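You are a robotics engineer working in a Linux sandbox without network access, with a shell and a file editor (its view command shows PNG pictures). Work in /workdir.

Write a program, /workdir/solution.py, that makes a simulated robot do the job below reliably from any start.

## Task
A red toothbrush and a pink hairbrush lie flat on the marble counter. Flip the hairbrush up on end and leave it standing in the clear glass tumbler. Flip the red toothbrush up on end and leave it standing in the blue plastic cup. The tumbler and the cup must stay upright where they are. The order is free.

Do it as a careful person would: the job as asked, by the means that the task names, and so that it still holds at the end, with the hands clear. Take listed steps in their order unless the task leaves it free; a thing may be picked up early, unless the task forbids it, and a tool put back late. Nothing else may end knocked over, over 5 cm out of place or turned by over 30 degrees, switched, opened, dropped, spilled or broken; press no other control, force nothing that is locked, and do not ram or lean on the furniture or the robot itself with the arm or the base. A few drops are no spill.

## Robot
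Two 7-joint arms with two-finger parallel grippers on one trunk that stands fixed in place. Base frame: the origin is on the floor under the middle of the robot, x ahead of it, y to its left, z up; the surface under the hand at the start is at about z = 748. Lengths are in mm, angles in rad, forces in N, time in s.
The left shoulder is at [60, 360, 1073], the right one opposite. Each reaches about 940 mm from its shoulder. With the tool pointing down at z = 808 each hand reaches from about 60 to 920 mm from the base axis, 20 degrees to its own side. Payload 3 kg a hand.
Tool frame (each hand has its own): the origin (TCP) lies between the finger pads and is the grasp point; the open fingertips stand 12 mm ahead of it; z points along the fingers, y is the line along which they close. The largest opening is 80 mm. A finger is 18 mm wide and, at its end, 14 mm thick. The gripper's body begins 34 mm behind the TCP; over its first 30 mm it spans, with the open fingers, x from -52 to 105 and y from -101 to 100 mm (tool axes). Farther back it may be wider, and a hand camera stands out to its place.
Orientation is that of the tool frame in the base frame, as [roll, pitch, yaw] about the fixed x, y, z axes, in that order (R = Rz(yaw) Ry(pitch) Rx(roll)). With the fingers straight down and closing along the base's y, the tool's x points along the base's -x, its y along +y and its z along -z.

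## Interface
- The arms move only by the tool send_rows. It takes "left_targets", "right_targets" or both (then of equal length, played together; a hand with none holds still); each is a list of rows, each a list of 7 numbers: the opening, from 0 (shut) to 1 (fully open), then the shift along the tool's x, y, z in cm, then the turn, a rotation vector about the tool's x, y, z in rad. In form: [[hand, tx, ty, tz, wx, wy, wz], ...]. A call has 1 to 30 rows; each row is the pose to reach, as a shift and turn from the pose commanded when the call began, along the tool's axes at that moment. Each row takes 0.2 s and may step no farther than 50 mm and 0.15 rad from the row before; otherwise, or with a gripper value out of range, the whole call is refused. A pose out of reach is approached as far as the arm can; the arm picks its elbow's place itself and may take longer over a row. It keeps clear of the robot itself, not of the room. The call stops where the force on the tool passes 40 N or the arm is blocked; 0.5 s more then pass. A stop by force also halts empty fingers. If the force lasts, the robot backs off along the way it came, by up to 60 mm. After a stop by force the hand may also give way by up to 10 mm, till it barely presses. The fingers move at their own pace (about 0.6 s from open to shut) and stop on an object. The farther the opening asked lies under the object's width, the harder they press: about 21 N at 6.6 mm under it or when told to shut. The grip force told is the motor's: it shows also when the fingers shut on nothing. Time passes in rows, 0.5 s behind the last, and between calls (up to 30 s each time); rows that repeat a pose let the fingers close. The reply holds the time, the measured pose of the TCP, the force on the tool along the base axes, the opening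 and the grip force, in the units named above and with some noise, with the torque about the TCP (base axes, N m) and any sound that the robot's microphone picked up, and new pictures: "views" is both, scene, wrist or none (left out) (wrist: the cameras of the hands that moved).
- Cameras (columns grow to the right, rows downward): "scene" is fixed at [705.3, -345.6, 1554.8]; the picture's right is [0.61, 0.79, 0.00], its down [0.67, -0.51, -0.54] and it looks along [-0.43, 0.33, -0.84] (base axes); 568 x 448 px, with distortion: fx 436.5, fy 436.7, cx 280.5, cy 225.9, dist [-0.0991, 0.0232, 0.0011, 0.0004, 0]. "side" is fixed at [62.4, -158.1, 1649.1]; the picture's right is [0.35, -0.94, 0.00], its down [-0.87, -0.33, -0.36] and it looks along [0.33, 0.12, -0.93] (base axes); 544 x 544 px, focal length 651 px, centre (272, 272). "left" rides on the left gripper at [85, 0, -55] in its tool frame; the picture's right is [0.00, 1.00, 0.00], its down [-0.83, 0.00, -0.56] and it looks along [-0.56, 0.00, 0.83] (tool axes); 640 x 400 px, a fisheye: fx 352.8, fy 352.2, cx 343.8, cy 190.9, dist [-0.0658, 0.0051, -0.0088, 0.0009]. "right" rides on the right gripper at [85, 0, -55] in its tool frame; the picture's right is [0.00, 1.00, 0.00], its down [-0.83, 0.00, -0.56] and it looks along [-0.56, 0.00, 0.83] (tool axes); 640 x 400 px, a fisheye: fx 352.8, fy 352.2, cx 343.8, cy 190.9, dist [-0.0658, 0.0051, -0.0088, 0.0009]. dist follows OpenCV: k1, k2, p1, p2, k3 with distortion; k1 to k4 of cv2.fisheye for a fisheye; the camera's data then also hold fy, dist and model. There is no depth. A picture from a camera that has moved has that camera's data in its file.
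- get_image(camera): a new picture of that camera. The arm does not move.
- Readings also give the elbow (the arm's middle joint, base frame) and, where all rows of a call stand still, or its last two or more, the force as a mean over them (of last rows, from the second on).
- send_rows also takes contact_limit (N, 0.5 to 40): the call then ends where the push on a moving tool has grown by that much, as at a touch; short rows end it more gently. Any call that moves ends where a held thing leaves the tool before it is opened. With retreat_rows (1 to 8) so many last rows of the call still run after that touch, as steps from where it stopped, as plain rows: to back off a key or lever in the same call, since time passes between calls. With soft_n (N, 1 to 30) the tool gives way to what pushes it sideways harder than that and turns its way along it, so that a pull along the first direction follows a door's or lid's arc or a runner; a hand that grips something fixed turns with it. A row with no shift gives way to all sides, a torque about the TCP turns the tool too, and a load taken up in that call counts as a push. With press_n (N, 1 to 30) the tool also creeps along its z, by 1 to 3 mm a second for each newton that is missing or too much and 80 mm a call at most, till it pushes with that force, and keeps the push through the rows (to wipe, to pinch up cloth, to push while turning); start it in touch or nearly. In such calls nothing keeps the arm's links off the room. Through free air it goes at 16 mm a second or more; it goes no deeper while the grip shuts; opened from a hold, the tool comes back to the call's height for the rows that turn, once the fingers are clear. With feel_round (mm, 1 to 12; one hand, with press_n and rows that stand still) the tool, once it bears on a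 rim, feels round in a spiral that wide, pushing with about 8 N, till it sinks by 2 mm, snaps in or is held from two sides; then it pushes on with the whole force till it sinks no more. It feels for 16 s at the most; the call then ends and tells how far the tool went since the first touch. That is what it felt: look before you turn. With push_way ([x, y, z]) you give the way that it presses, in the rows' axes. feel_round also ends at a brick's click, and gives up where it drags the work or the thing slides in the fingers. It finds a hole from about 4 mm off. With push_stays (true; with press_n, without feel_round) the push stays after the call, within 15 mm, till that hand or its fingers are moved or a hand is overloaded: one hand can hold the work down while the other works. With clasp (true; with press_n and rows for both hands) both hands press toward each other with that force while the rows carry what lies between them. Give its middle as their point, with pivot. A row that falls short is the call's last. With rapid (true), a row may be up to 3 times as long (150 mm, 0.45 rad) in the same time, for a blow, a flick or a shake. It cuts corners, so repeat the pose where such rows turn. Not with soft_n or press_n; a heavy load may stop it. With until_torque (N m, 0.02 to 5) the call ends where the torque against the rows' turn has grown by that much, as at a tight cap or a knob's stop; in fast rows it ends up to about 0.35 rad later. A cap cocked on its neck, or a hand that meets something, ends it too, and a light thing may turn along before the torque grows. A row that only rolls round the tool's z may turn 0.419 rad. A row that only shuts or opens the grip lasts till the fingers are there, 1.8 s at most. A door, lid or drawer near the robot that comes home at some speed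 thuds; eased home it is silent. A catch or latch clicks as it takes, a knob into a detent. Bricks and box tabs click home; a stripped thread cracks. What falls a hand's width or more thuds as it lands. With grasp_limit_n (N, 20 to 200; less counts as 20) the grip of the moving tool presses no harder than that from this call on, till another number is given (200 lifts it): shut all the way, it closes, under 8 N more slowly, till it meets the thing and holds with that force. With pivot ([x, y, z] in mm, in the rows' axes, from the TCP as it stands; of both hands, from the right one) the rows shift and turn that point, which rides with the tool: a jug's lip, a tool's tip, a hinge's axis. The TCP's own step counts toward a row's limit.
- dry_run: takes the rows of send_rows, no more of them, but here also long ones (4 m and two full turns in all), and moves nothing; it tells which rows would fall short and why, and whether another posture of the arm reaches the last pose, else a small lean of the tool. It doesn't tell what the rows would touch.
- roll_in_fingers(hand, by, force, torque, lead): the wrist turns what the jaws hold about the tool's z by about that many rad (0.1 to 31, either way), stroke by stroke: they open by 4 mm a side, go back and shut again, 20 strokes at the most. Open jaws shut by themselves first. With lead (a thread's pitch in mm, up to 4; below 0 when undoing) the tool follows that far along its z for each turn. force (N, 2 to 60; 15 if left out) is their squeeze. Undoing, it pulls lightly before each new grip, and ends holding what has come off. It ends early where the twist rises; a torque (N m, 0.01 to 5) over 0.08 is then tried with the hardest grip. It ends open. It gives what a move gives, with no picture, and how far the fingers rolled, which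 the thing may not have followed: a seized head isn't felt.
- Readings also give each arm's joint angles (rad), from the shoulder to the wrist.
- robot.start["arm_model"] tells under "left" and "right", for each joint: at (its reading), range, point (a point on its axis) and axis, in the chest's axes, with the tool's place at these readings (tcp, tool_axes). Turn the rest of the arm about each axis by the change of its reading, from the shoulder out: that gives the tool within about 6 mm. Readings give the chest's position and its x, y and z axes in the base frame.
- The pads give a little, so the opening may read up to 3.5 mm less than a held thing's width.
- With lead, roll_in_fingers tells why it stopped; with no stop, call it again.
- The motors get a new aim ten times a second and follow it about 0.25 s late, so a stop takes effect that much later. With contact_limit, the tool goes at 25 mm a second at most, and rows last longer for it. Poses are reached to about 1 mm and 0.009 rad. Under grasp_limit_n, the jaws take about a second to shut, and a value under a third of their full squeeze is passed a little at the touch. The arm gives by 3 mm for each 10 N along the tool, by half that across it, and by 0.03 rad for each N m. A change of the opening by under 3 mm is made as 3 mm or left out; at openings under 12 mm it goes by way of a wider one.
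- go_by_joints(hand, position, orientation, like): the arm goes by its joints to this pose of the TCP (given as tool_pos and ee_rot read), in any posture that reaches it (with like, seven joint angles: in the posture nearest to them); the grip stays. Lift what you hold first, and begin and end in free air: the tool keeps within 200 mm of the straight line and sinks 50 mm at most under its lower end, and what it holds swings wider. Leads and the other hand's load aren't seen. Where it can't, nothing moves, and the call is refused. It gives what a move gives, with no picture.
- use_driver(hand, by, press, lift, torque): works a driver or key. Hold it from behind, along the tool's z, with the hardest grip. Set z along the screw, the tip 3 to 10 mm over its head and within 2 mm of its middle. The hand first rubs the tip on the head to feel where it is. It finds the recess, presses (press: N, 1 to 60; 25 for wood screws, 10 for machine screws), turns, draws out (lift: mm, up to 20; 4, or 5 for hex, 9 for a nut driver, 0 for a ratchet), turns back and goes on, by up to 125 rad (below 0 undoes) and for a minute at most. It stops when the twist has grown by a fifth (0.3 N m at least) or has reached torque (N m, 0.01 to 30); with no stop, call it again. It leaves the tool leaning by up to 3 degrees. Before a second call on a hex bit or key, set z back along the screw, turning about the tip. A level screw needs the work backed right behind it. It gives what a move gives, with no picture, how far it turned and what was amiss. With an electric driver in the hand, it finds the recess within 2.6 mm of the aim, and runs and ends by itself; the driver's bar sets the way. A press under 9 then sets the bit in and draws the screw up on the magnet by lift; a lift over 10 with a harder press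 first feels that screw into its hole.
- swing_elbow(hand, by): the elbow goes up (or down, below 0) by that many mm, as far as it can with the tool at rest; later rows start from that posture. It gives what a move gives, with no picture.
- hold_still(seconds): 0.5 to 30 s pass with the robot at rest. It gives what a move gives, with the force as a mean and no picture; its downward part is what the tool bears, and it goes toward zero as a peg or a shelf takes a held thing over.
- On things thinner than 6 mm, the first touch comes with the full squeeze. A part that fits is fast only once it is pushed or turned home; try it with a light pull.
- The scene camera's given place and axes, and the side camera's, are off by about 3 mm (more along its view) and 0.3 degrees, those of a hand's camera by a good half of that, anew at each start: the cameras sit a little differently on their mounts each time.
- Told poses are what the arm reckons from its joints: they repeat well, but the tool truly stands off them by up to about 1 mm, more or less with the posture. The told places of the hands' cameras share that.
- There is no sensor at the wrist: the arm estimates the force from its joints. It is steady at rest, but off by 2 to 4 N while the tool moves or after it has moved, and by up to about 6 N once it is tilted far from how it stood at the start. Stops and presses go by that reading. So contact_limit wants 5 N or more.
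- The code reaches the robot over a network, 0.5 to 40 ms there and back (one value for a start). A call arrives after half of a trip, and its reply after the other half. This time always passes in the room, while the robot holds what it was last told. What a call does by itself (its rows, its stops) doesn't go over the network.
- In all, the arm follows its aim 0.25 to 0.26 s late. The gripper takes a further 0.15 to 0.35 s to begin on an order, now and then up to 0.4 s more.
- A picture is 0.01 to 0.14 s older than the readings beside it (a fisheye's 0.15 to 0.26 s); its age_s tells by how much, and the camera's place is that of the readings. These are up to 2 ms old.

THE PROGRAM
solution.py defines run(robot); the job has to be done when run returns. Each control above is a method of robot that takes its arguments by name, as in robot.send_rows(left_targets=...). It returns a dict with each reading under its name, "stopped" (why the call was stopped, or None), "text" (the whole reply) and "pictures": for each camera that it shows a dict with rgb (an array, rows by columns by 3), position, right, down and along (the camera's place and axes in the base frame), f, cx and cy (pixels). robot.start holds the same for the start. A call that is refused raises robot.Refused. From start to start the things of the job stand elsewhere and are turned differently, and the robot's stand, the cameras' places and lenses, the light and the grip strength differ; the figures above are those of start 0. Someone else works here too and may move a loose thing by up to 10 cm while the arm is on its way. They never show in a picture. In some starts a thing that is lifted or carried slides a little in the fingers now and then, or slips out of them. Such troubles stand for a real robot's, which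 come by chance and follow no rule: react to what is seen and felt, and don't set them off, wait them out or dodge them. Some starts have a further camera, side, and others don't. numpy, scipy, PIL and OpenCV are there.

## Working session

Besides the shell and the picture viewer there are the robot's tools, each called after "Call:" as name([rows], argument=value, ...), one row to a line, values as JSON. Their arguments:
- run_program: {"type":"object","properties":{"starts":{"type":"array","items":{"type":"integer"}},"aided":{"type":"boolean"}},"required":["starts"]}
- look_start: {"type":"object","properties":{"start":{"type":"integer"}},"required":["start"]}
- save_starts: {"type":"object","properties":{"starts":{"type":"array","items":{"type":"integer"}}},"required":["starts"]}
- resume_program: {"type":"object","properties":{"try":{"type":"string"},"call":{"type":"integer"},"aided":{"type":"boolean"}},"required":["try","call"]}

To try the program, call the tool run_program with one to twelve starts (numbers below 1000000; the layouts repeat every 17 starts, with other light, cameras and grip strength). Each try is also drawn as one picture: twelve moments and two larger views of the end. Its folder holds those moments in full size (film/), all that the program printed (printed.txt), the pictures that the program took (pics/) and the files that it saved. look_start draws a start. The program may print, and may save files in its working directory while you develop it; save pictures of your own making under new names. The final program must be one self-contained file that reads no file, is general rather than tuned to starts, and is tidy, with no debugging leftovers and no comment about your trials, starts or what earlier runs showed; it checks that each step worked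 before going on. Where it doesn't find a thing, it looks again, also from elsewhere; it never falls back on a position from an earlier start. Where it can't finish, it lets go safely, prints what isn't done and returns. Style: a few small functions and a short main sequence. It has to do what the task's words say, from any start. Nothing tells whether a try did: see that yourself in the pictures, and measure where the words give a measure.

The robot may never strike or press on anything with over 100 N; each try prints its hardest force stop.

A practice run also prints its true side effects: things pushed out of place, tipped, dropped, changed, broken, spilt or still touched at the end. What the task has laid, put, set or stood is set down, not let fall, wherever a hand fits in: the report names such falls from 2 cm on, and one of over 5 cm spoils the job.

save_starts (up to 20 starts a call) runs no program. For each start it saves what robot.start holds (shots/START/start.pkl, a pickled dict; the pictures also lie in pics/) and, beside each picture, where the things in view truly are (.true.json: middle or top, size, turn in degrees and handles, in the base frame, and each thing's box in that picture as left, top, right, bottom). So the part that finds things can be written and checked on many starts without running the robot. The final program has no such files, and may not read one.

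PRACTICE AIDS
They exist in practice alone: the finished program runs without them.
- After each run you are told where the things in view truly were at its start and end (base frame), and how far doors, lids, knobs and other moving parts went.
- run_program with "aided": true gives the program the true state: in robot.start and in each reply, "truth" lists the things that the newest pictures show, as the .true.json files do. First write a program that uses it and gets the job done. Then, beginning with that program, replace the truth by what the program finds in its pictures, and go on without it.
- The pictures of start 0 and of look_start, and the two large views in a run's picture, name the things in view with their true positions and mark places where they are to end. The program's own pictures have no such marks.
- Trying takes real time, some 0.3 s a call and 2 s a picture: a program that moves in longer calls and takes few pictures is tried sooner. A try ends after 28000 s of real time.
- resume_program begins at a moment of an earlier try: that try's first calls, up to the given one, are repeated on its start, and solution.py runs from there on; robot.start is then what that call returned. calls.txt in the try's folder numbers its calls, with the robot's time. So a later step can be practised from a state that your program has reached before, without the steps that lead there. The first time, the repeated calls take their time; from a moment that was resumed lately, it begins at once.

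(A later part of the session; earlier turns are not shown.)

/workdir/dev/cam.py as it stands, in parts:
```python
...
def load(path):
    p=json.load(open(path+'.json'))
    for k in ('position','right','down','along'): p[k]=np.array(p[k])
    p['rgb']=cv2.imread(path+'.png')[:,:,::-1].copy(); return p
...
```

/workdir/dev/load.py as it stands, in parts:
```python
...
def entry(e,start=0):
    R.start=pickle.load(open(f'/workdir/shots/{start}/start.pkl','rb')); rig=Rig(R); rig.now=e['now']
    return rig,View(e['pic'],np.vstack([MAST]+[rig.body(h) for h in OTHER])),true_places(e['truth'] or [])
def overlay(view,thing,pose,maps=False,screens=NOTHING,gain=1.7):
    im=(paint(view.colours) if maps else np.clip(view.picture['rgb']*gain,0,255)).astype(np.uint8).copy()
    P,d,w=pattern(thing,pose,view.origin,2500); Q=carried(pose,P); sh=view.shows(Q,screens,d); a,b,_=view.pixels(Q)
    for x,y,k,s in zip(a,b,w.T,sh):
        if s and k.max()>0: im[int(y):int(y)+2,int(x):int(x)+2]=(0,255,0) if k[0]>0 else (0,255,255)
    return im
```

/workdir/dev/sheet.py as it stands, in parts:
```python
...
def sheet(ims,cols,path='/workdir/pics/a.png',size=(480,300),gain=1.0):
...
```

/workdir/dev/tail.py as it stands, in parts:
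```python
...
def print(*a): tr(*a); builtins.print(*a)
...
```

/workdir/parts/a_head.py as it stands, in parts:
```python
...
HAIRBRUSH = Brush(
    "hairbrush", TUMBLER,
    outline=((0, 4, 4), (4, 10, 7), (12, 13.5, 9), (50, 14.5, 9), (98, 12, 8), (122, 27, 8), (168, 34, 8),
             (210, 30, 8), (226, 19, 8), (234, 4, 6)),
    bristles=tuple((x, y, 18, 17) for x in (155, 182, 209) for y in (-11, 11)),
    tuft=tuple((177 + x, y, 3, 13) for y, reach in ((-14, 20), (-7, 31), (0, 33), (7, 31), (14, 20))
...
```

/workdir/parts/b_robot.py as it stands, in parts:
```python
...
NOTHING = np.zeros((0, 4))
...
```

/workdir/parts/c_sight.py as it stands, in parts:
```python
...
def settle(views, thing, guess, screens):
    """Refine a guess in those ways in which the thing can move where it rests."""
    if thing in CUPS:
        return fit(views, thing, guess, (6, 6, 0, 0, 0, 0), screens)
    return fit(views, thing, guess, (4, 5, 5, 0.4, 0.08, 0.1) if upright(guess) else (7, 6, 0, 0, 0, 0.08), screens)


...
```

```bash
cd /workdir && cat parts/d_plan.py parts/e_job.py
```

```text
# ---------------------------------------------------------------- planning

HOVER = 120.0


@dataclass
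class Plan:
    """One pick and the put that follows it."""
    brush: Brush
    hand: str
    grasp: np.ndarray       # tool pose on the lying brush
    hold: np.ndarray        # the brush's pose in the tool frame
    above: np.ndarray       # posture over the grasp
    goal: np.ndarray        # the brush's pose where it is let go
    cost: float
    sweep: np.ndarray       # postures that the arm passes
    carry: list = None      # route to the pose over the cup; none if the brush is only shifted

    @property
    def toward(self):
        """The heading toward which the standing brush leans."""
        return np.arctan2(self.goal[1, 0], self.goal[0, 0])


def follow(arm, room, postures, poses, hand):
    """Lead the arm from each posture along its row of tool poses (n, k, 4, 4).

    Returns the postures (n, k, 7) and a cost, which is infinite where the way is not open.
    """
    track, cost, gap = [], np.zeros(len(postures)), np.full(len(postures), np.inf)
    for k in range(poses.shape[1]):
        live = np.isfinite(cost)
        postures = postures.copy()
        if live.any():
            postures[live], reached = arm.solve(poses[live, k], postures[live], 6 if k else 24)
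            cost[np.flatnonzero(live)[~reached]] = np.inf
        live = np.isfinite(cost)
        if live.any():
            gap[live] = np.minimum(gap[live], room.arm_gap(arm, postures[live], hand))
            cost[gap < MIN_GAP] = np.inf
        track.append(postures)
    track = np.stack(track, 1)
    slack = np.minimum(track - arm.low, arm.high - track).min((1, 2))
    cost[np.abs(np.diff(track, axis=1)).max((1, 2), initial=0) > 0.7] = np.inf
    return track, cost + np.maximum(0, 35 - gap) / 10 + 6 * np.maximum(0, 0.4 - slack)


def ways(arm, room, poses, hand, near, seeds=SEEDS):
    """For rows of tool poses, all open ways as (cost, row, postures), the best first."""
    rows = np.flatnonzero(room.gap(placed(poses, hand)).min(1) >= MIN_GAP)
    if not len(rows):
        return []
    seeds = np.vstack([near, seeds])
    rows, seeds = np.repeat(rows, len(seeds)), np.tile(seeds, (len(rows), 1))
    track, cost = follow(arm, room, seeds, poses[rows], hand)
    cost += 0.25 * np.linalg.norm(track[:, 0] - near, axis=1)
    return [(cost[i], rows[i], track[i]) for i in np.argsort(cost) if np.isfinite(cost[i])]


def passed(route):
    """Closely spaced postures along a route."""
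    return np.vstack([np.linspace(a, b, int(np.abs(b - a).max() / 0.07) + 2) for a, b in zip(route, route[1:])])


def find_route(arm, room, start, end, hand, tries=0):
    """Postures that lead from start to end by straight joint moves, or None.

    The plain detours come first, then so many by way of scattered postures.
    """
    both = np.array([start, end])
    at_ends = room.arm_gap(arm, both, hand).min() - 2
    detours = [[]]
    for height in (70, 170):
        first, last = arm.solve(raised(arm.tool_poses(both), height), both, 12)[0]
        detours += [[last], [first], [first, last]]
    random = np.random.default_rng(0)
    scattered = random.dirichlet((1, 1, 1), tries) @ (start, end, PARKED) + random.normal(0, 0.35, (tries, 7))
    for via in [PARKED, *np.clip(scattered, arm.low + 0.1, arm.high - 0.1)]:
        detours += [[via], [first, via], [via, last], [first, via, last]]
    for needed in (25.0, 8.0) if tries else (25.0,):
        for detour in detours:
            if room.arm_gap(arm, passed([start, *detour, end]), hand).min() >= min(needed, at_ends):
                return [*detour, end]
    return None


def thinned(balls, cell=45.0):
    """Fewer spheres in place of many that overlap."""
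    balls = balls[np.argsort(-balls[:, 3])]
    return balls[np.unique(np.floor(balls[:, :3] / cell), axis=0, return_index=True)[1]]


def plan_look(arm, room, targets, screens=NOTHING, side=UP):
    """A posture from which the hand's camera has a free view of the targets, best from that side, or None."""
    turn, rise, distance, roll = np.transpose(list(product(
        np.arange(0, 2 * np.pi, np.pi / 6), np.radians((28, 45, 65)), (330, 450, 600), (1, -1))))
    out = np.cos(rise)[:, None] * heading(turn) + np.outer(np.sin(rise), UP)
    cameras = frame(targets.mean(0) + distance[:, None] * out, roll[:, None] * heading(turn + np.pi / 2), -out)
    hidden = np.array([np.mean(first_hit(origin, targets, screens) < np.linalg.norm(targets - origin, axis=1))
                       for origin in cameras[:, :3, 3]])
    flaws = 6 * hidden + 2.5 * (1 - np.abs(out @ side)) + distance / 200
    tools, hand = cameras @ np.linalg.inv(CAMERA), hand_balls(FULL_OPENING)
    found = [(cost + flaws[row], track[0]) for cost, row, track in ways(arm, room, tools[:, None], hand, PARKED, SEEDS[::5])
             if hidden[row] < 0.6]
    postures = [posture for _, posture in sorted(found, key=lambda way: way[0])[:10]]
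    return next((posture for posture in postures if find_route(arm, room, PARKED, posture, hand)), None)


def grasp_pose(brush, lying, station, tilt, side):
    """The tool across a lying brush, leaning toward its head; side 1 has the camera on that side."""
    along, tilt = unit(lying[:3, 0] * (1, 1, 0)), np.radians(tilt)
    z = -np.sin(tilt) * along - np.cos(tilt) * UP
    tips = lying[:3, 3] + station * lying[:3, 0]
    tips[2] = COUNTER + brush.tip_gap + 9 * abs(np.sin(tilt))
    return frame(tips - 12 * z, side * (np.cos(tilt) * along - np.sin(tilt) * UP), z)


def grasp_ways(arm, room, brush, lying, stations):
    """Open ways down onto the brush as (cost, grasp pose, postures), the best one of each grasp."""
    choices = list(product(enumerate(stations), enumerate(brush.tilts), (1, -1)))
    grasps = np.array([grasp_pose(brush, lying, station, tilt, side) for (_, station), (_, tilt), side in choices])
    descents = np.stack([raised(grasps, height) for height in (HOVER, HOVER / 2, HOVER / 4, 0)], 1)
    best = {}
    for cost, row, track in ways(arm, room, descents, hand_balls(brush.opening), PARKED):
        (i, _), (j, _), side = choices[row]
        repeats = sum(np.abs((tried - grasps[row])[:3] * (100, 100, 100, 1)).max() < 12 for tried in arm.tried)
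        best.setdefault(row, (cost + 0.4 * (i + j) + 0.8 * (side < 0) + 3 * repeats, grasps[row], track))
    return sorted(best.values(), key=lambda way: way[0])


def entry_poses(brush, cup_pose, toward):
    """The brush's poses on its way from over the cup to where it is let go."""
    lean, depth = np.radians(brush.lean), brush.cup.height - brush.cup.floor
    return np.stack([standing_pose(brush, cup_pose, toward, lean * share, heel, height) for share, heel, height in (
        (0.3, 0.0, depth + 35), (0.4, 0.3 * brush.heel, depth / 2), (0.7, 0.8 * brush.heel, 8.0),
        (1.0, brush.heel, 1.0))], -3)


def exit_poses(tool):
    back = tool @ motion((0, 0, -55))
    return np.stack([back, raised(back @ motion((0, 0, -25)), 90)], -3)


def plan_entry(arm, places, brush, hold, start, others):
    """The best way to stand a held brush in its cup: (cost, goal, carry route, postures), or None."""
    room, around = Room(places, [brush], others), Room(places, [brush, brush.cup])
    hand = hand_balls(brush.opening)
    loaded = np.vstack([hand, placed(hold, brush.balls)])
    entries = entry_poses(brush, places[brush.cup], np.arange(0, 2 * np.pi, np.pi / 10))
    spare = around.gap(placed(entries, brush.balls)).min(1)
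    entries, spare = entries[spare > 15], spare[spare > 15]
    tools = entries @ np.linalg.inv(hold)
    found = ways(arm, room, np.concatenate([tools, exit_poses(tools[:, -1])], 1), hand, start) if len(tools) else []
    found = sorted(((cost + max(0, 90 - spare[row]) / 25, row, track) for cost, row, track in found),
                   key=lambda way: way[0])
    best = None
    for cost, row, track in found[:8]:
        route = None if best and best[0] < cost + 0.5 else find_route(arm, room, start, track[0], loaded)
        if route:
            postures = passed([start, *route])
            middles = ends(brush, arm.tool_poses(postures) @ hold).mean(1)
            cost += 0.5 * len(route) + 0.02 * len(postures) + 0.25 * ramp(inland(places, middles), 50, -20).sum()
            if best is None or cost < best[0]:
                best = cost, entries[row, -1], route, np.vstack([postures, track])
    return best


def plan_standing(rig, places, brush, tries=4):
    """The best plan, with either arm, to take a lying brush straight to its cup, or None."""
    plans = []
    for hand, arm in rig.arms.items():
        others, count = rig.body(OTHER[hand], PARKED, pad=20), 0
        for cost, grasp, track in grasp_ways(arm, Room(places, [brush], others), brush, places[brush], brush.holds):
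            if count >= tries or any(plan.cost < cost + 1 for plan in plans):
                break
            hold = np.linalg.inv(grasp) @ places[brush]
            entry = plan_entry(arm, places, brush, hold, track[0], others)
            count += 1 if entry else 0.4
            if entry:
                more, goal, route, sweep = entry
                plans.append(Plan(brush, hand, grasp, hold, track[0], goal, cost + more, np.vstack([track, sweep]), route))
    return min(plans, key=lambda plan: plan.cost, default=None)


def shifted_poses(places, brush):
    """Nearby poses on the bare counter where a lying brush has more room, the most promising first."""
    lying, room = places[brush], Room(places, [brush])
    middle = motion(ends(brush, lying).mean(0))
    reach = (-130, -80, -40, 0, 40, 80, 130)
    steps = np.array(list(product(reach, reach, (0, -0.45, 0.45, -0.9, 0.9))))
    poses = middle @ motion(steps * (1, 1, 0), np.outer(steps[:, 2], UP)) @ np.linalg.inv(middle) @ lying
    spots = carried(poses, brush.balls[:, :3])
    off_cloth = (spots - places.get(CLOTH, lying)[:3, 3])[..., :2] * (-1, 1) - (15, CLOTH_SIZE + 15)
    bare = ((inland(places, spots) > 20) & (off_cloth.max(-1) > 0)).all(1)
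    clear = np.min([room.gap(placed(raised(blend(lying, poses, share), 10), brush.balls))
                    for share in (0.25, 0.5, 0.75, 1.0)], 0) > np.minimum(10, room.gap(placed(raised(lying, 10), brush.balls)) - 1)
    grasps = np.array([grasp_pose(brush, pose, brush.holds[0], brush.tilts[0], 1) for pose in poses])
    spare = room.gap(placed(grasps, hand_balls(0)[:HAND_BODY]))
    travel = apart(brush, poses, lying)
    order = np.argsort(travel - 4 * np.minimum(spare, 25))
    return poses[order][(bare & clear & (spare > 10) & (travel > 1))[order]]


def shift_poses(grasp, target):
    """The tool's poses from a grasp, low over the counter, to setting the brush down and rising."""
    return np.stack([raised(blend(grasp, target, share), height) for share, height in (
        (0, 12), (0.33, 12), (0.67, 12), (1, 12), (1, 0), (1, HOVER / 3), (1, HOVER))], -3)


def plan_shift(rig, places, brush):
    """A plan to lay a brush a little aside, where it can be taken to its cup, or None."""
    lying, hand_shape, options = places[brush], hand_balls(brush.opening), []
    for hand, arm in rig.arms.items():
        room = Room(places, [brush], rig.body(OTHER[hand], PARKED, pad=20))
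        options += [(*way, hand, room) for way in grasp_ways(arm, room, brush, lying, brush.handles + brush.holds)[:6]]
    options.sort(key=lambda option: option[0])
    for goal in shifted_poses(places, brush)[:25]:
        for cost, grasp, track, hand, room in options:
            hold = np.linalg.inv(grasp) @ lying
            poses = shift_poses(grasp, goal @ np.linalg.inv(hold))
            onward, more = follow(rig.arms[hand], room, track[-1:], poses[None], hand_shape)
            if np.isfinite(more[0]):
                if plan_standing(rig, {**places, brush: goal}, brush, tries=1):
                    return Plan(brush, hand, grasp, hold, track[0], goal, cost + more[0], np.vstack([track, onward[0]]))
                break
    return None




# ---------------------------------------------------------------- the job

ROUNDS = 16
CAMERAS = ("left", "right", "scene", "side")
LOOKOUTS = ((400, -200), (400, 200), (650, -350), (650, 100), (450, 550), (250, 0))


def look(rig, cameras):
    """New views from those of the cameras that there are."""
    screens = np.vstack([MAST] + [rig.body(hand) for hand in OTHER])
    return [View(rig.robot.get_image(camera=camera)["pictures"][camera], screens)
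            for camera in cameras if camera in rig.robot.start["pictures"]]


def travel(rig, places, hand, posture, without=(), load=NOTHING):
    """Bring an arm to a posture, clear of the things and of the other arm."""
    room = Room(places, without, rig.body(OTHER[hand], pad=15))
    shape = np.vstack([hand_balls(rig.width(hand)), load])
    route = find_route(rig.arms[hand], room, rig.posture(hand), posture, shape, tries=40)
    if route is None:
        raise Setback(f"no free way was found for the {hand} arm")
    rig.swing(hand, route)


def park(rig, places):
    """Raise both arms to their own sides, where their cameras overlook the counter."""
    blocked = []
    for hand in OTHER:
        try:
            travel(rig, places, hand, PARKED)
        except Setback:
            blocked.append(hand)
    for hand in blocked:
        travel(rig, places, hand, PARKED)
    for hand in OTHER:
        if rig.opening[hand] < FULL_OPENING:
            rig.grip(hand, FULL_OPENING)


def survey(rig, places):
    """Find all things anew, from further lookouts if need be; returns those that were not found."""
    park(rig, places)
    views = look(rig, CAMERAS)
    if CLOTH not in places:
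        locate_cloth(views, places)
    missing = [thing for thing in CUPS + BRUSHES if not locate(views, places, thing)]
    for x, y in LOOKOUTS:
        hand = "left" if y > 0 else "right"
        room = Room(places, extra=rig.body(OTHER[hand], pad=30))
        posture = plan_look(rig.arms[hand], room, np.array([[x, y, COUNTER + 50]])) if missing else None
        if posture is not None:
            travel(rig, places, hand, posture)
            views += look(rig, (hand,))
            park(rig, places)
            missing = [thing for thing in missing if not locate(views, places, thing)]
    return missing


def post_watcher(rig, places, plan):
    """Set the idle arm's camera where it will see the brush go into its cup."""
    hand, brush = OTHER[plan.hand], plan.brush
    hover = entry_poses(brush, places[brush.cup], plan.toward)[0]
    targets = np.vstack([carried(hover, np.outer(np.linspace(0, 180, 6), (1, 0, 0))),
                         carried(places[brush.cup], ring(brush.cup.rim, brush.cup.height, 35)[:, :3])])
    room = Room(places, extra=thinned(rig.body(plan.hand, np.vstack([PARKED, plan.sweep]), pad=30)))
    screens = np.vstack([rig.body(plan.hand, plan.carry[-1]), screens_of(places, brush.cup)])
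    posture = plan_look(rig.arms[hand], room, targets, screens, heading(plan.toward + np.pi / 2))
    if posture is not None:
        travel(rig, places, hand, posture)


def aim(rig, places, plan):
    """Correct the grasp by a look from the hand; a brush that lies elsewhere by now needs a new plan."""
    brush = plan.brush
    sighting = settle(look(rig, (plan.hand,)), brush, places[brush], screens_of(places, brush))
    if sighting.match < 0.25 or apart(brush, sighting.pose, places[brush]) > 20:
        raise Setback(f"the {brush.name} no longer lies where it did")
    if sighting.match > GOOD_MATCH[brush]:
        places[brush] = sighting.pose
    plan.grasp = places[brush] @ np.linalg.inv(plan.hold)


def pick(rig, places, plan):
    """Come down on the brush, looking at it twice on the way, and grip it."""
    hand, brush = plan.hand, plan.brush
    rig.grip(hand, brush.opening)
    travel(rig, places, hand, plan.above)
    aim(rig, places, plan)
    rig.slide(hand, raised(plan.grasp, brush.clearance))
    aim(rig, places, plan)
    rig.slide(hand, raised(plan.grasp, brush.clearance))
    if not rig.slide(hand, plan.grasp, step=8, contact_limit=10):
        if np.linalg.norm(step_between(rig.pose(hand), plan.grasp)[0]) > 6:
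            raise Setback(f"the way down to the {brush.name} was blocked")
        rig.slide(hand, raised(rig.pose(hand), 1.5))
    plan.hold = np.linalg.inv(rig.pose(hand)) @ places[brush]
    rig.grip(hand, 0)
    width = 2 * brush.half_size(np.linalg.inv(plan.hold)[0, 3])[0]
    if not rig.holds(hand) or abs(rig.width(hand) - width) > 4 + 0.1 * width:
        rig.grip(hand, brush.opening)
        raise Setback(f"the fingers missed the {brush.name}")


def carry(rig, plan, pose, **options):
    """Move the held brush straight to a tool pose; tell how far short it stopped."""
    rig.slide(plan.hand, pose, **options)
    if not rig.holds(plan.hand):
        raise Setback(f"the {plan.brush.name} slipped out of the fingers")
    return np.linalg.norm(step_between(rig.pose(plan.hand), pose)[0])


def watch(rig, places, plan):
    """Look how the brush sits in the fingers and whether its cup still stands where it did."""
    brush, tool, views = plan.brush, rig.pose(plan.hand), look(rig, CAMERAS)
    places[brush] = tool @ plan.hold
    seen = dict(places)
    if not locate(views, seen, brush.cup):
        raise Setback(f"the {brush.cup.name} could not be made out")
    if apart(brush.cup, seen[brush.cup], places[brush.cup]) > 8:
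        places[brush.cup] = seen[brush.cup]
    held = find_held(views, brush, tool, plan.hold, screens_of(places, brush))
    if not held.sure:
        raise Setback(f"the {brush.name} could not be made out in the fingers")
    places[brush], plan.hold = held.pose, np.linalg.inv(tool) @ held.pose


def insert(rig, places, plan):
    """Lower the held brush into its cup, looking twice on the way; tell whether it reached the bottom."""
    hand, brush = plan.hand, plan.brush
    for stage in (0, 2):
        watch(rig, places, plan)
        poses = entry_poses(brush, places[brush.cup], plan.toward)
        tools = poses @ np.linalg.inv(plan.hold)
        room = Room(places, [brush], rig.body(OTHER[hand]))
        _, cost = follow(rig.arms[hand], room, rig.posture(hand)[None], tools[None, stage:], hand_balls(brush.opening))
        if np.isinf(cost[0]) or apart(brush, places[brush], poses[stage // 2]) > 30:
            return False
        if any(carry(rig, plan, tool, contact_limit=8) > 10 for tool in tools[stage:stage + 2]):
            return False
    places[brush] = rig.pose(hand) @ plan.hold
    return True


def lift_clear(rig, plan):
    """Raise the held brush till its lower end is higher than the cups."""
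    tool = rig.pose(plan.hand)
    lowest = ends(plan.brush, tool @ plan.hold)[:, 2].min()
    carry(rig, plan, raised(tool, max(COUNTER + BEAKER.height + 25 - lowest, 0)))


def stand(rig, places, plan):
    """Turn the held brush up on end and set it into its cup."""
    hand, brush = plan.hand, plan.brush
    carry(rig, plan, raised(plan.grasp, HOVER))
    for _ in range(4):
        rig.swing(hand, plan.carry)
        if insert(rig, places, plan):
            return
        lift_clear(rig, plan)
        entry = plan_entry(rig.arms[hand], places, brush, plan.hold, rig.posture(hand), rig.body(OTHER[hand], pad=10))
        if entry is None:
            break
        _, plan.goal, plan.carry, _ = entry
    raise Setback(f"the {brush.name} did not go into the {brush.cup.name}")


def shift(rig, places, plan):
    """Lay the held brush down a little aside."""
    poses = shift_poses(plan.grasp, plan.goal @ np.linalg.inv(plan.hold))
    for pose in poses[[0, 3]]:
        carry(rig, plan, pose)
    carry(rig, plan, poses[4], contact_limit=10, step=6)
    places[plan.brush] = plan.goal


def lay_back(rig, places, plan):
    """Lay the held brush down where it was taken from, or failing that under the hand."""
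    try:
        lift_clear(rig, plan)
        travel(rig, places, plan.hand, plan.above, [plan.brush], placed(plan.hold, plan.brush.balls))
        target = plan.grasp
    except Setback:
        target = raised(rig.pose(plan.hand), plan.grasp[2, 3] - rig.pose(plan.hand)[2, 3])
    if rig.holds(plan.hand):
        rig.slide(plan.hand, target, contact_limit=10)


def let_go(rig, places, plan):
    """Open the fingers and draw the hand away."""
    hand, brush = plan.hand, plan.brush
    rig.grip(hand, brush.opening)
    tool, room = rig.pose(hand), Room(places, [brush], rig.body(OTHER[hand]))
    for poses in (exit_poses(tool), raised(tool, 100)[None], raised(tool, 50)[None]):
        _, cost = follow(rig.arms[hand], room, rig.posture(hand)[None], poses[None], hand_balls(brush.opening))
        if np.isfinite(cost[0]):
            for pose in poses:
                rig.slide(hand, pose)
            return


def carry_out(rig, places, plan):
    """Pick a brush and put it; whatever happens, end with the hand empty."""
    rig.arms[plan.hand].tried.append(plan.grasp)
    if plan.carry:
        post_watcher(rig, places, plan)
    try:
        pick(rig, places, plan)
        (stand if plan.carry else shift)(rig, places, plan)
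    except Setback as setback:
        print(f"Setback: {setback}.")
        if rig.holds(plan.hand):
            lay_back(rig, places, plan)
    let_go(rig, places, plan)
    locate(look(rig, OTHER), places, plan.brush)


def next_plan(rig, places, missing):
    """A plan for a brush that still lies on the counter, or None."""
    lying = [brush for brush in BRUSHES
             if brush not in missing and brush.cup not in missing and not upright(places[brush])]
    for planner, brush in product((plan_standing, plan_shift), lying):
        plan = planner(rig, places, brush)
        if plan:
            return plan
    return None


def run(robot):
    rig, places, undone = Rig(robot), {}, BRUSHES
    for remaining in range(ROUNDS, -1, -1):
        try:
            missing = survey(rig, places)
            undone = [b for b in BRUSHES if b in missing or b.cup in missing or not stands(places, b)]
            plan = next_plan(rig, places, missing) if remaining else None
            if plan is None:
                break
            carry_out(rig, places, plan)
        except Setback as setback:
            print(f"Setback: {setback}.")
    for brush in BRUSHES:
        print(f"Not done: the {brush.name} was not seen standing in the {brush.cup.name}." if brush in undone
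              else f"Done: the {brush.name} stands in the {brush.cup.name}.")
```

```bash
cd /workdir && cat dev/load.py dev/replay.py dev/tail.py dev/simjob.py dev/truthplaces.py dev/findtest.py; ls runs
```

```text
import sys,pickle,json,time,glob,os
sys.path.insert(0,'/workdir/dev')
from sheet import sheet
exec(''.join(open(f).read() for f in sorted(glob.glob('/workdir/parts/*.py'))+['/workdir/dev/truthplaces.py']))
np.set_printoptions(precision=2,suppress=True,linewidth=200)
class R: pass
def shot(i):
    R.start=pickle.load(open(f'/workdir/shots/{i}/start.pkl','rb')); rig=Rig(R)
    return rig,true_places([t for f in glob.glob(f'/workdir/shots/{i}/pics/*.true.json') for t in json.load(open(f))['things']])
def paint(m):
    im=np.zeros(m['red'].shape+(3,),np.float32)
    for k,c in dict(white=(170,170,170),black=(0,110,0),line=(90,90,0),red=(255,0,0),pink=(255,80,255),blue=(0,60,255)).items():
        im=im*(1-m[k][...,None])+m[k][...,None]*np.array(c)
    return im
def crop(view,thing,pose,half=70,maps=False,mark=True):
    c=carried(pose,np.array([[getattr(thing,'length',0)/2,0,getattr(thing,'height',0)*0.7]]))
    u,v,ok=view.pixels(c)
    r=max(12,int(half/np.linalg.norm(c-view.origin)*view.picture['f']))
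    M=np.array([[120/r,0,120-u[0]*120/r],[0,120/r,120-v[0]*120/r]],np.float32)
    src=paint(view.colours) if maps is True else (np.dstack([view.colours[maps]*255]*3) if maps else np.clip(view.picture['rgb']*1.6,0,255))
    im=cv2.warpAffine(src.astype(np.uint8),M,(240,240),flags=cv2.INTER_CUBIC)
    if mark:
        P,d,w=pattern(thing,pose,view.origin); Q=carried(pose,P); sh=view.shows(Q,reach=d); a,b,_=view.pixels(Q)
        for x,y,k,s in zip(a*M[0,0]+M[0,2],b*M[1,1]+M[1,2],w.T,sh):
            if s and k.max()>0 and 0<=x<240 and 0<=y<240: im[int(y),int(x)]=(0,255,0) if k[0]>0 else (0,255,255)
    return im
NAMES={t.name:t for t in CUPS+BRUSHES}
def entry(e,start=0):
    R.start=pickle.load(open(f'/workdir/shots/{start}/start.pkl','rb')); rig=Rig(R); rig.now=e['now']
    return rig,View(e['pic'],np.vstack([MAST]+[rig.body(h) for h in OTHER])),true_places(e['truth'] or [])
def overlay(view,thing,pose,maps=False,screens=NOTHING,gain=1.7):
    im=(paint(view.colours) if maps else np.clip(view.picture['rgb']*gain,0,255)).astype(np.uint8).copy()
    P,d,w=pattern(thing,pose,view.origin,2500); Q=carried(pose,P); sh=view.shows(Q,screens,d); a,b,_=view.pixels(Q)
    for x,y,k,s in zip(a,b,w.T,sh):
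        if s and k.max()>0: im[int(y):int(y)+2,int(x):int(x)+2]=(0,255,0) if k[0]>0 else (0,255,255)
    return im
exec(open('/workdir/dev/load.py').read())
from itertools import groupby
def err(t,p,pl): return '' if t not in pl else ((p[:2,3]-pl[t][:2,3]) if t in CUPS else (ends(t,p)-ends(t,pl[t])).ravel()).round()
for run in sys.argv[2:]:
    st=int(run.split('start')[1])%17; L=pickle.load(open(f'/workdir/runs/{run}/log.pkl','rb')); n=0
    for (tag,_),grp in groupby(enumerate(L),key=lambda e:(e[1]['tag'],e[1]['now']['clock'])):
        grp=list(grp); E=[entry(e,st) for _,e in grp]; views=[e[1] for e in E]; rig=E[0][0]; pl={k:v for e in E for k,v in e[2].items()}
        places={NAMES.get(k,k):v for k,v in grp[0][1]['places'].items()}
        if tag not in sys.argv[1]: continue
        n+=1
        if n>16: break
        if tag=='pick':
            h=grp[0][1]['cam']; b=TOOTHBRUSH if rig.width(h)<50 else HAIRBRUSH
            s=settle(views,b,places[b],screens_of(places,b)); print(run,grp[0][0],b.name[:5],'z%.0f m%.2f s%.1f'%(rig.pose(h)[2,3],s.match,s.seen),err(b,s.pose,pl))
        if tag=='insert':
            e=grp[-1][1]; h=min(OTHER,key=rig.width); b=TOOTHBRUSH if rig.width(h)<30 else HAIRBRUSH; tool=rig.pose(h); places[b]=tool@e['hold']
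            s=settle(views,b.cup,places[b.cup],screens_of(places,b.cup)); hd=find_held(views,b,tool,e['hold'],screens_of(places,b))
            print(run,grp[0][0],'cup m%.2f s%.1f e%.2f'%(s.match,s.seen,s.evidence),err(b.cup,s.pose,pl),'held m%.2f e%.2f'%(hd.match,hd.evidence),step_between(e['hold'],np.linalg.inv(tool)@hd.pose)[0].round(),err(b,hd.pose,pl))


# ---- dev logging
import pickle, builtins, time as _time, traceback
np.set_printoptions(precision=2,suppress=True,linewidth=200)
LOG=[]; _tr=open('trace.txt','w'); G={}
def tr(*a): builtins.print('%6.1f'%G['rig'].now['clock'] if 'rig' in G else '',*a,file=_tr,flush=True)
def print(*a): tr(*a); builtins.print(*a)
class Proxy:
    def __init__(s,r): s.r=r; s.start=r.start; s.Refused=r.Refused
    def get_image(s,camera):
        r=s.r.get_image(camera=camera); G.setdefault('truth',{}).update(true_places(r.get('truth',[])))
        LOG.append(dict(tag=G.get('tag'),cam=camera,pic=r['pictures'][camera],truth=r.get('truth'),now={k:v for k,v in G['rig'].now.items() if k not in('pictures','truth','text')},places={getattr(k,'name',k):v for k,v in G.get('places',{}).items()}))
        return r
    def __getattr__(s,n):
        def call(**k):
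            try: r=getattr(s.r,n)(**k)
            except s.Refused as e: tr('   refused',n,str(e)[:150]); raise
            if r['stopped']: tr('   stopped',n,r['stopped'])
            if 'like' in k and np.abs(np.array(r[k['hand']+'_joint angles'])-k['like']).max()>0.12: tr('   posture off',np.array(r[k['hand']+'_joint angles'])-k['like'])
            return r
        return call
_Rig=Rig
class Rig(_Rig):
    def __init__(s,r): super().__init__(r); G['rig']=s
def _wrap(name):
    f=globals()[name]
    def g(*a,**k):
        G['tag']=name; t=_time.process_time()
        if len(a)>1 and isinstance(a[1],dict): G['places']=a[1]
        r=f(*a,**k)
        if name=='next_plan' and r:
            H=np.linalg.inv(r.hold); tr('PLAN',r.brush.name,r.hand,'stand' if r.carry else 'shift','cost %.1f d %.0f tilt %.0f side %d toward %.0f cpu %.1f'%(r.cost,H[0,3],np.degrees(np.arcsin(-H[0,2])),np.sign(H[0,0]),np.degrees(r.toward),_time.process_time()-t))
        elif name=='post_watcher': h=OTHER[a[2].hand]; tr(' watcher at',((a[0].pose(h)@CAMERA)[:3,3]-a[1][a[2].brush.cup][:3,3]).round(),'cpu %.1f'%(_time.process_time()-t))
        elif name in('pick','insert','lay_back','shift'): tr(' '+name,r,'w',a[0].width(a[2].hand))
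        elif name=='survey': tr('SURVEY missing',[x.name for x in r],'cpu %.1f'%(_time.process_time()-t))
        return r
    globals()[name]=g
for _n in('survey','next_plan','post_watcher','pick','insert','shift','lay_back','let_go'): _wrap(_n)
def _err(t,p):
    q=G.get('truth',{}).get(t)
    if q is None: return ''
    return 'err %s'%((p[:2,3]-q[:2,3]) if t in CUPS else (ends(t,p)-ends(t,q)).ravel()).round()
_settle=settle
def settle(*a):
    r=_settle(*a); G['S'].append(r)
    if G['tag']=='pick': tr('   aim m%.2f s%.1f d%.0f'%(r.match,r.seen,apart(a[1],a[2],r.pose)),_err(a[1],r.pose))
    return r
_locate=locate
def locate(views,places,t):
    G['S']=[]; old=places.get(t); r=_locate(views,places,t); b=max(G['S'],key=lambda s:s.evidence)
    tr('  ',G['tag'],t.name[:5],'OK' if r else 'NO','n%d m%.2f s%.1f e%.2f'%(len(G['S']),b.match,b.seen,b.evidence),b.pose[:3,3].round(),b.pose[:3,0] if t in BRUSHES else '','d%.0f'%apart(t,old,b.pose) if old is not None else '',_err(t,b.pose))
    return r
_held=find_held
def find_held(views,t,tool,hold,screens):
    b=_held(views,t,tool,hold,screens); s,w=step_between(hold,np.linalg.inv(tool)@b.pose)
    tr('   held m%.2f s%.1f e%.2f'%(b.match,b.seen,b.evidence),'butt',s.round(1),'deg',np.degrees(w).round(1),_err(t,b.pose))
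    LOG[-1].update(hold=hold,held=b.pose)
    return b
_run=run
def run(robot):
    try: _run(Proxy(robot))
    except Exception: tr(traceback.format_exc()); raise
    finally: pickle.dump(LOG,open('log.pkl','wb'))
"""Whole job on the planner alone, with things scattered at random."""
exec(open('/workdir/dev/load.py').read())
CORNER={i:(x,y) for i,(x,y) in enumerate([(462,-579),(462,-579),(462,-529),(512,-529),(462,-529),(462,-579),(462,-529),(512,-529),(462,-529),(462,-529),(562,-629),(462,-529),(512,-529),(562,-529),(712,-579),(712,-679),(662,-529)])}
class Fake(Rig):
    def put(s,h,q):
        T=s.arms[h].tool_poses(q[None])[0]; s.now=dict(s.now); s.now[h+'_joint angles']=q; s.now[h+'_tool_pos']=T[:3,3]; s.now[h+'_ee_rot']=Rotation.from_matrix(T[:3,:3]).as_euler('xyz')
    def swing(s,h,route): s.put(h,route[-1])
    def grip(s,h,o): s.opening[h]=o; s.now=dict(s.now); s.now[h+'_width']=o
def scatter(pl,rng):
    for t in CUPS+BRUSHES:
        if rng.random()>(0.7 if t in BRUSHES else 0.3): continue
        for _ in range(100):
            m=motion(ends(t,pl[t]).mean(0)); d=heading(np.array(rng.uniform(0,7)))*rng.uniform(30,130 if t is TOOTHBRUSH else 100)
            p=m@motion(d,UP*rng.normal(0,0.5))@np.linalg.inv(m)@pl[t]
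            B=placed(raised(p,12),t.balls) if t in BRUSHES else placed(p,np.array([[0,0,45,42.]]))
            c=pl[CLOTH][:3,3]; e=ends(t,p)
            if Room(pl,[t]).gap(B)>2 and inland(pl,e.mean(0))>(45 if t in CUPS else 25) and e[:,1].min()>c[1]+30 and e[:,0].max()<c[0]+230: pl[t]=p; break
def scenario(seed):
    i=seed%17; _,pl=shot(i); rig=Fake(R); pl[CLOTH]=motion((CORNER[i][0]+6,CORNER[i][1]+3,COUNTER)); rng=np.random.default_rng(seed)
    if seed>=17: scatter(pl,rng)
    return rig,pl,rng
def job(seed):
    rig,pl,rng=scenario(seed); out=[]; t0=time.time()
    try:
        park(rig,{})
        for k in range(6):
            park(rig,pl)
            if all(stands(pl,b) for b in BRUSHES): break
            p=next_plan(rig,pl,[])
            if p is None: out.append('NONE '+','.join(b.name for b in BRUSHES if not stands(pl,b))); break
            b=p.brush; w=''
            if p.carry:
                post_watcher(rig,pl,p); o=OTHER[p.hand]
                w='NOWATCH' if np.allclose(rig.posture(o),PARKED) else 'w%.0f'%np.linalg.norm((rig.pose(o)@CAMERA)[:3,3]-pl[b.cup][:3,3]-150*UP)
                mid=ends(b,rig.arms[p.hand].tool_poses(passed([p.above,*p.carry]))@p.hold).mean(1); w+=' in%.0f n%d'%(inland(pl,mid).min(),len(mid))
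            out.append('%s %s %s %.1f %s'%(b.name[0],p.hand[0],'stand' if p.carry else 'SHIFT',p.cost,w))
            rig.grip(p.hand,b.opening); travel(rig,pl,p.hand,p.above); rig.put(p.hand,p.sweep[-1])
            pl[b]=standing_pose(b,pl[b.cup],p.toward+rng.normal(0,0.15),np.radians(b.repose),b.heel+5,0) if p.carry else p.goal
    except Setback as e: out.append('SETBACK %s'%e)
    print(seed,'t%.0f'%(time.time()-t0),' | '.join(out),flush=True)
if __name__=='__main__':
    for s in sys.argv[1:]: job(int(s))
def true_places(things):
    out={}
    for t in things:
        if 'centre' not in t or 'size' not in t: continue
        for b in BRUSHES:
            if t['name']==b.name and not (b is TOOTHBRUSH and t['centre'][2]==846 and t['tilt']==81):
                c=np.array(t['centre']); x=unit(c-np.array(t['handles'][0])); 
                if t['foot_top_z'][1]<825:
                    x2=heading(np.radians(t['yaw'])); x=x2 if t['tilt']<20 else unit(x*(1,1,0)); o=c-x*b.length/2; o[2]=COUNTER+b.rest
                    out[b]=frame(o,x,UP)
                else:
                    z=unit(UP-x*x[2]); out[b]=frame(c-x*b.length/2,x,z)
        for c in CUPS:
            if t['name']==c.name: out[c]=motion((t['centre'][0],t['centre'][1],COUNTER))
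    return out
exec(open('/workdir/dev/load.py').read())
def err(t,p,q):
    if t in CUPS: return (p[:2,3]-q[:2,3])
    d=np.linalg.inv(q)@p; return np.r_[(d@[t.length/2,0,0,1])[:2]-[t.length/2,0],np.degrees(np.arctan2(d[1,0],d[0,0]))]
for i in map(int,sys.argv[1:]):
    rig,pl=shot(i); B=np.vstack([rig.body('left'),rig.body('right')])
    views=[View(p,B) for p in R.start['pictures'].values()]
    out='%2d'%i
    for t in CUPS+BRUSHES:
        G=resting_guesses(views,t)
        F=[fit(views,t,g,(6,6,0,0,0,0.08*(t in BRUSHES))) for g in G]
        k=int(np.argmax([f.evidence for f in F])); b=F[k]
        o=[f for f in F if np.linalg.norm(f.pose[:3,3]-b.pose[:3,3])>20]
        e=err(t,b.pose,pl[t]) if t in pl else [np.nan]
        out+=' |%d m%.2f/%.2f v%.2f/%.2f e%s'%(k,b.match,max(f.match for f in o),b.evidence,max(f.evidence for f in o),' '.join('%.0f'%x for x in e))
    print(out,flush=True)
002_start3
003_start3
004_start13
005_start0
005_start13
005_start16
006_start15
006_start16
007_start13
008_start13
009_start16
012_start0
012_start13
012_start3
013_start0
013_start16
013_start3
013_start8
```

```bash
cd /workdir && export OMP_NUM_THREADS=1 OPENBLAS_NUM_THREADS=1 && grep -v '  survey' runs/013_start0/trace.txt | head -80; cat dev/sheet.py; python dev/replay.py pick,insert 013_start0 013_start3 013_start8 013_start16
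```

```text
   4.3 SURVEY missing [] cpu 5.5
   4.3 PLAN hairbrush right stand cost 7.3 d 168 tilt -0 side 1 toward -72 cpu 3.7
  17.0  watcher at [  2. 524. 436.] cpu 0.1
  22.4    aim m0.84 s1.0 d3 err [ 3.  1.  0.  2. -0.  0.]
  24.0    aim m0.52 s1.0 d2 err [ 2. -1.  0.  2. -1.  0.]
  29.4  pick None w 67.5
  35.2    insert tumbl NO n5 m0.23 s1.0 e-0.01 [ 442. -229.  748.]  d4 err [-0.  1.]
  35.2 Setback: the tumbler could not be made out.
  46.3  lay_back None w 67.5
  51.2    let_go hairb OK n9 m0.90 s1.0 e0.73 [291.  81. 757.] [ 0.95 -0.32  0.  ] d445 err [2. 2. 0. 1. 1. 0.]
  59.7 SURVEY missing [] cpu 1.3
  59.7 PLAN hairbrush right stand cost 7.6 d 170 tilt 8 side 1 toward -72 cpu 3.0
  67.4  watcher at [  1. 524. 436.] cpu 0.2
  73.2    aim m0.80 s1.0 d4 err [1. 3. 0. 1. 1. 0.]
  74.8    aim m0.45 s1.0 d3 err [ 2. -0.  0.  2. -0.  0.]
  80.2  pick None w 67.5
  85.9    insert tumbl NO n5 m0.24 s1.0 e-0.00 [ 443. -228.  748.]  d4 err [1. 2.]
  85.9 Setback: the tumbler could not be made out.
  96.9  lay_back None w 67.5
 101.9    let_go hairb OK n9 m0.86 s1.0 e0.68 [291.  78. 757.] [ 0.96 -0.3   0.  ] d445 err [2. 2. 0. 1. 1. 0.]
 110.5 SURVEY missing [] cpu 1.3
 110.5 PLAN hairbrush left stand cost 7.8 d 168 tilt -0 side 1 toward -18 cpu 2.7
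 119.0  watcher at [ 122. -204.  387.] cpu 0.2
 125.3    aim m0.84 s1.0 d7 err [ 3. -3.  0.  2. -5.  0.]
 126.9    aim m0.53 s1.0 d2 err [ 2. -5.  0.  2. -5.  0.]
 132.3  pick None w 67.5
 138.6    insert tumbl OK n1 m0.50 s0.9 e0.11 [ 443. -229.  748.]  d3 err [1. 1.]
 138.6    held m0.23 s1.0 e-0.03 butt [-0.9  2.  -4.4] deg [ 1.  -0.7 -0.5] err [ -4.   1.   2.  29. -13.   1.]
 138.6 Setback: the hairbrush could not be made out in the fingers.
 150.7  lay_back None w 67.5
 155.4    let_go hairb OK n9 m0.85 s1.0 e0.73 [291.  75. 757.] [ 0.95 -0.31  0.  ] d428 err [ 3. -3.  0.  2. -4.  0.]
 166.0 SURVEY missing [] cpu 1.2
 166.0 PLAN hairbrush right stand cost 7.9 d 166 tilt -8 side 1 toward -54 cpu 2.9
 174.2  watcher at [203. 339. 365.] cpu 0.1
 180.1    aim m0.87 s1.0 d4 err [-1.  2.  0. -1.  2.  0.]
 181.6    aim m0.67 s0.9 d3 err [ 0.  0.  0.  0. -0.  0.]
 187.0  pick None w 67.5
 192.6    insert tumbl OK n5 m0.38 s1.0 e0.05 [ 446. -227.  748.]  d5 err [4. 3.]
 192.6    held m0.58 s1.0 e0.51 butt [ 0.3  1.6 -3.2] deg [-2.3 -1.1 -0.6] err [ -1.   5.   0.  16. -22.  -1.]
 198.7    insert tumbl OK n5 m0.38 s0.9 e0.04 [ 446. -227.  748.]  d5 err [4. 3.]
 198.7    held m0.63 s1.0 e0.52 butt [0.8 0.5 2.5] deg [ 0.6  0.5 -0.2] err [ -0.   8.   1.  14. -23.  -3.]
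 203.8  insert True w 67.5
 208.8    let_go hairb OK n1 m0.85 s1.0 e0.80 [ 425. -208.  763.] [ 0.35 -0.45  0.82] d28 err [ -2.   6.   3.  17. -19. -15.]
 220.7 SURVEY missing [] cpu 1.9
 220.7 PLAN toothbrush left shift cost 5.2 d 87 tilt 10 side 1 toward -67 cpu 1.5
 230.6    aim m0.93 s0.8 d6 err [-0. -5.  0. -1. -5.  0.]
 232.2    aim m0.84 s0.9 d1 err [ 0. -5.  0. -2. -6.  0.]
 236.8  pick None w 11.8
 240.3  shift None w 11.8
 245.2    let_go tooth OK n2 m0.85 s1.0 e0.68 [242. -49. 753.] [ 0.41 -0.91  0.  ] d2 err [ 2. -3.  0. -1. -4.  0.]
 259.0 SURVEY missing [] cpu 1.9
 259.0 PLAN toothbrush left stand cost 10.7 d 140 tilt 10 side -1 toward -90 cpu 2.8
 264.0  watcher at [ -94. -169.  570.] cpu 0.2
 269.0    aim m0.95 s0.7 d3 err [1. 4. 0. 1. 4. 0.]
 270.5    aim m0.94 s0.7 d2 err [2. 2. 0. 1. 2. 0.]
 275.5  pick None w 7.7
 282.2    insert plast OK n1 m0.71 s1.0 e0.18 [ 554. -219.  748.]  d4 err [3. 1.]
 282.2    held m0.72 s1.0 e0.89 butt [0.8 2.3 2.7] deg [ 2.6  1.5 -0.4] err [ -0.   7.   1.   3. -16.  -1.]
 287.5    insert plast OK n1 m0.71 s0.8 e0.15 [ 554. -220.  748.]  d4 err [ 3. -0.]
 287.5    held m0.64 s1.0 e0.64 butt [-0.4  0.5  3.2] deg [-0.6  2.  -0.1] err [  1.  10.   1.   1. -19.  -2.]
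 291.7  insert True w 7.7
 296.8    let_go tooth OK n8 m0.44 s1.0 e0.11 [ 552. -198.  754.] [ 0.01 -0.48  0.88] d15 err [  6.   4.   4.  -3. -16.  -5.]
 313.7 SURVEY missing [] cpu 3.4
 313.7 Done: the toothbrush stands in the plastic cup.
 313.7 Done: the hairbrush stands in the tumbler.
import numpy as np, cv2
def sheet(ims,cols,path='/workdir/pics/a.png',size=(480,300),gain=1.0):
    out=[]
    for im in ims:
        tag=''
        if isinstance(im,tuple): im,tag=im
        s=min(size[0]/im.shape[1],size[1]/im.shape[0]); t=np.zeros((size[1],size[0],3),np.uint8)
        r=cv2.resize(np.clip(im.astype(np.float32)*gain,0,255).astype(np.uint8),None,fx=s,fy=s,interpolation=cv2.INTER_AREA if s<1 else cv2.INTER_CUBIC)[:size[1],:size[0]]
        t[:r.shape[0],:r.shape[1]]=r if r.ndim==3 else r[...,None]
        cv2.putText(t,str(tag),(3,14),0,0.5,(255,255,0)); out.append(t)
    while len(out)%cols: out.append(np.zeros_like(out[0]))
    cv2.imwrite(path,np.vstack([np.hstack(out[i:i+cols]) for i in range(0,len(out),cols)])[:,:,::-1])
013_start0 4 hairb z884 m0.84 s1.0 [ 3.  1.  0.  2. -0.  0.]
013_start0 5 hairb z808 m0.52 s1.0 [ 2. -1.  0.  2. -1.  0.]Traceback (most recent call last):
  File "/workdir/dev/replay.py", line 16, in <module>
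    e=grp[-1][1]; h=min(OTHER,key=rig.width); b=TOOTHBRUSH if rig.width(h)<30 else HAIRBRUSH; tool=rig.pose(h); places[b]=tool@e['hold']
                                                                                                                               ~^^^^^^^^
KeyError: 'hold'
```

```bash
cd /workdir && export OMP_NUM_THREADS=1 OPENBLAS_NUM_THREADS=1 && cat > dev/t.py <<'E'
exec(open('/workdir/dev/load.py').read())
L=pickle.load(open('runs/013_start0/log.pkl','rb'))
for i,e in enumerate(L):
    if e['tag'] in('pick','insert'): print(i,e['tag'],e['cam'],'%.0f'%e['now']['clock'],'hold' in e,end=' | ')
ims=[]
rig,v,pl=entry(L[5]); p=settle([v],HAIRBRUSH,L[5]['places']['hairbrush'],NOTHING).pose
ims+=[np.clip(v.picture['rgb']*1.5,0,255),overlay(v,HAIRBRUSH,p,True)]
k=[i for i,e in enumerate(L) if 'hold' in e][0]
for j in range(k-3,k+1):
    if L[j]['cam']=='left':
        rig,v,pl=entry(L[j]); ims+=[np.clip(v.picture['rgb']*1.5,0,255),overlay(v,HAIRBRUSH,L[k]['held'],True)]
    if L[j]['cam']=='right':
        rig,v,pl=entry(L[j]); ims+=[np.clip(v.picture['rgb']*1.5,0,255),overlay(v,HAIRBRUSH,L[k]['held'],True)]
sheet(ims,2,size=(640,400))
E
python dev/t.py
```

```text
4 pick right 22 False | 5 pick right 24 False | 6 insert left 35 False | 7 insert right 35 False | 8 insert scene 35 False | 9 insert side 35 False | 16 pick right 73 False | 17 pick right 75 False | 18 insert left 86 False | 19 insert right 86 False | 20 insert scene 86 False | 21 insert side 86 False | 28 pick left 125 False | 29 pick left 127 False | 30 insert left 139 False | 31 insert right 139 False | 32 insert scene 139 False | 33 insert side 139 True | 40 pick right 180 False | 41 pick right 182 False | 42 insert left 193 False | 43 insert right 193 False | 44 insert scene 193 False | 45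 insert side 193 True | 46 insert left 199 False | 47 insert right 199 False | 48 insert scene 199 False | 49 insert side 199 True | 57 pick left 231 False | 58 pick left 232 False | 66 pick left 269 False | 67 pick left 270 False | 68 insert left 282 False | 69 insert right 282 False | 70 insert scene 282 False | 71 insert side 282 True | 72 insert left 288 False | 73 insert right 288 False | 74 insert scene 288 False | 75 insert side 288 True | 
```

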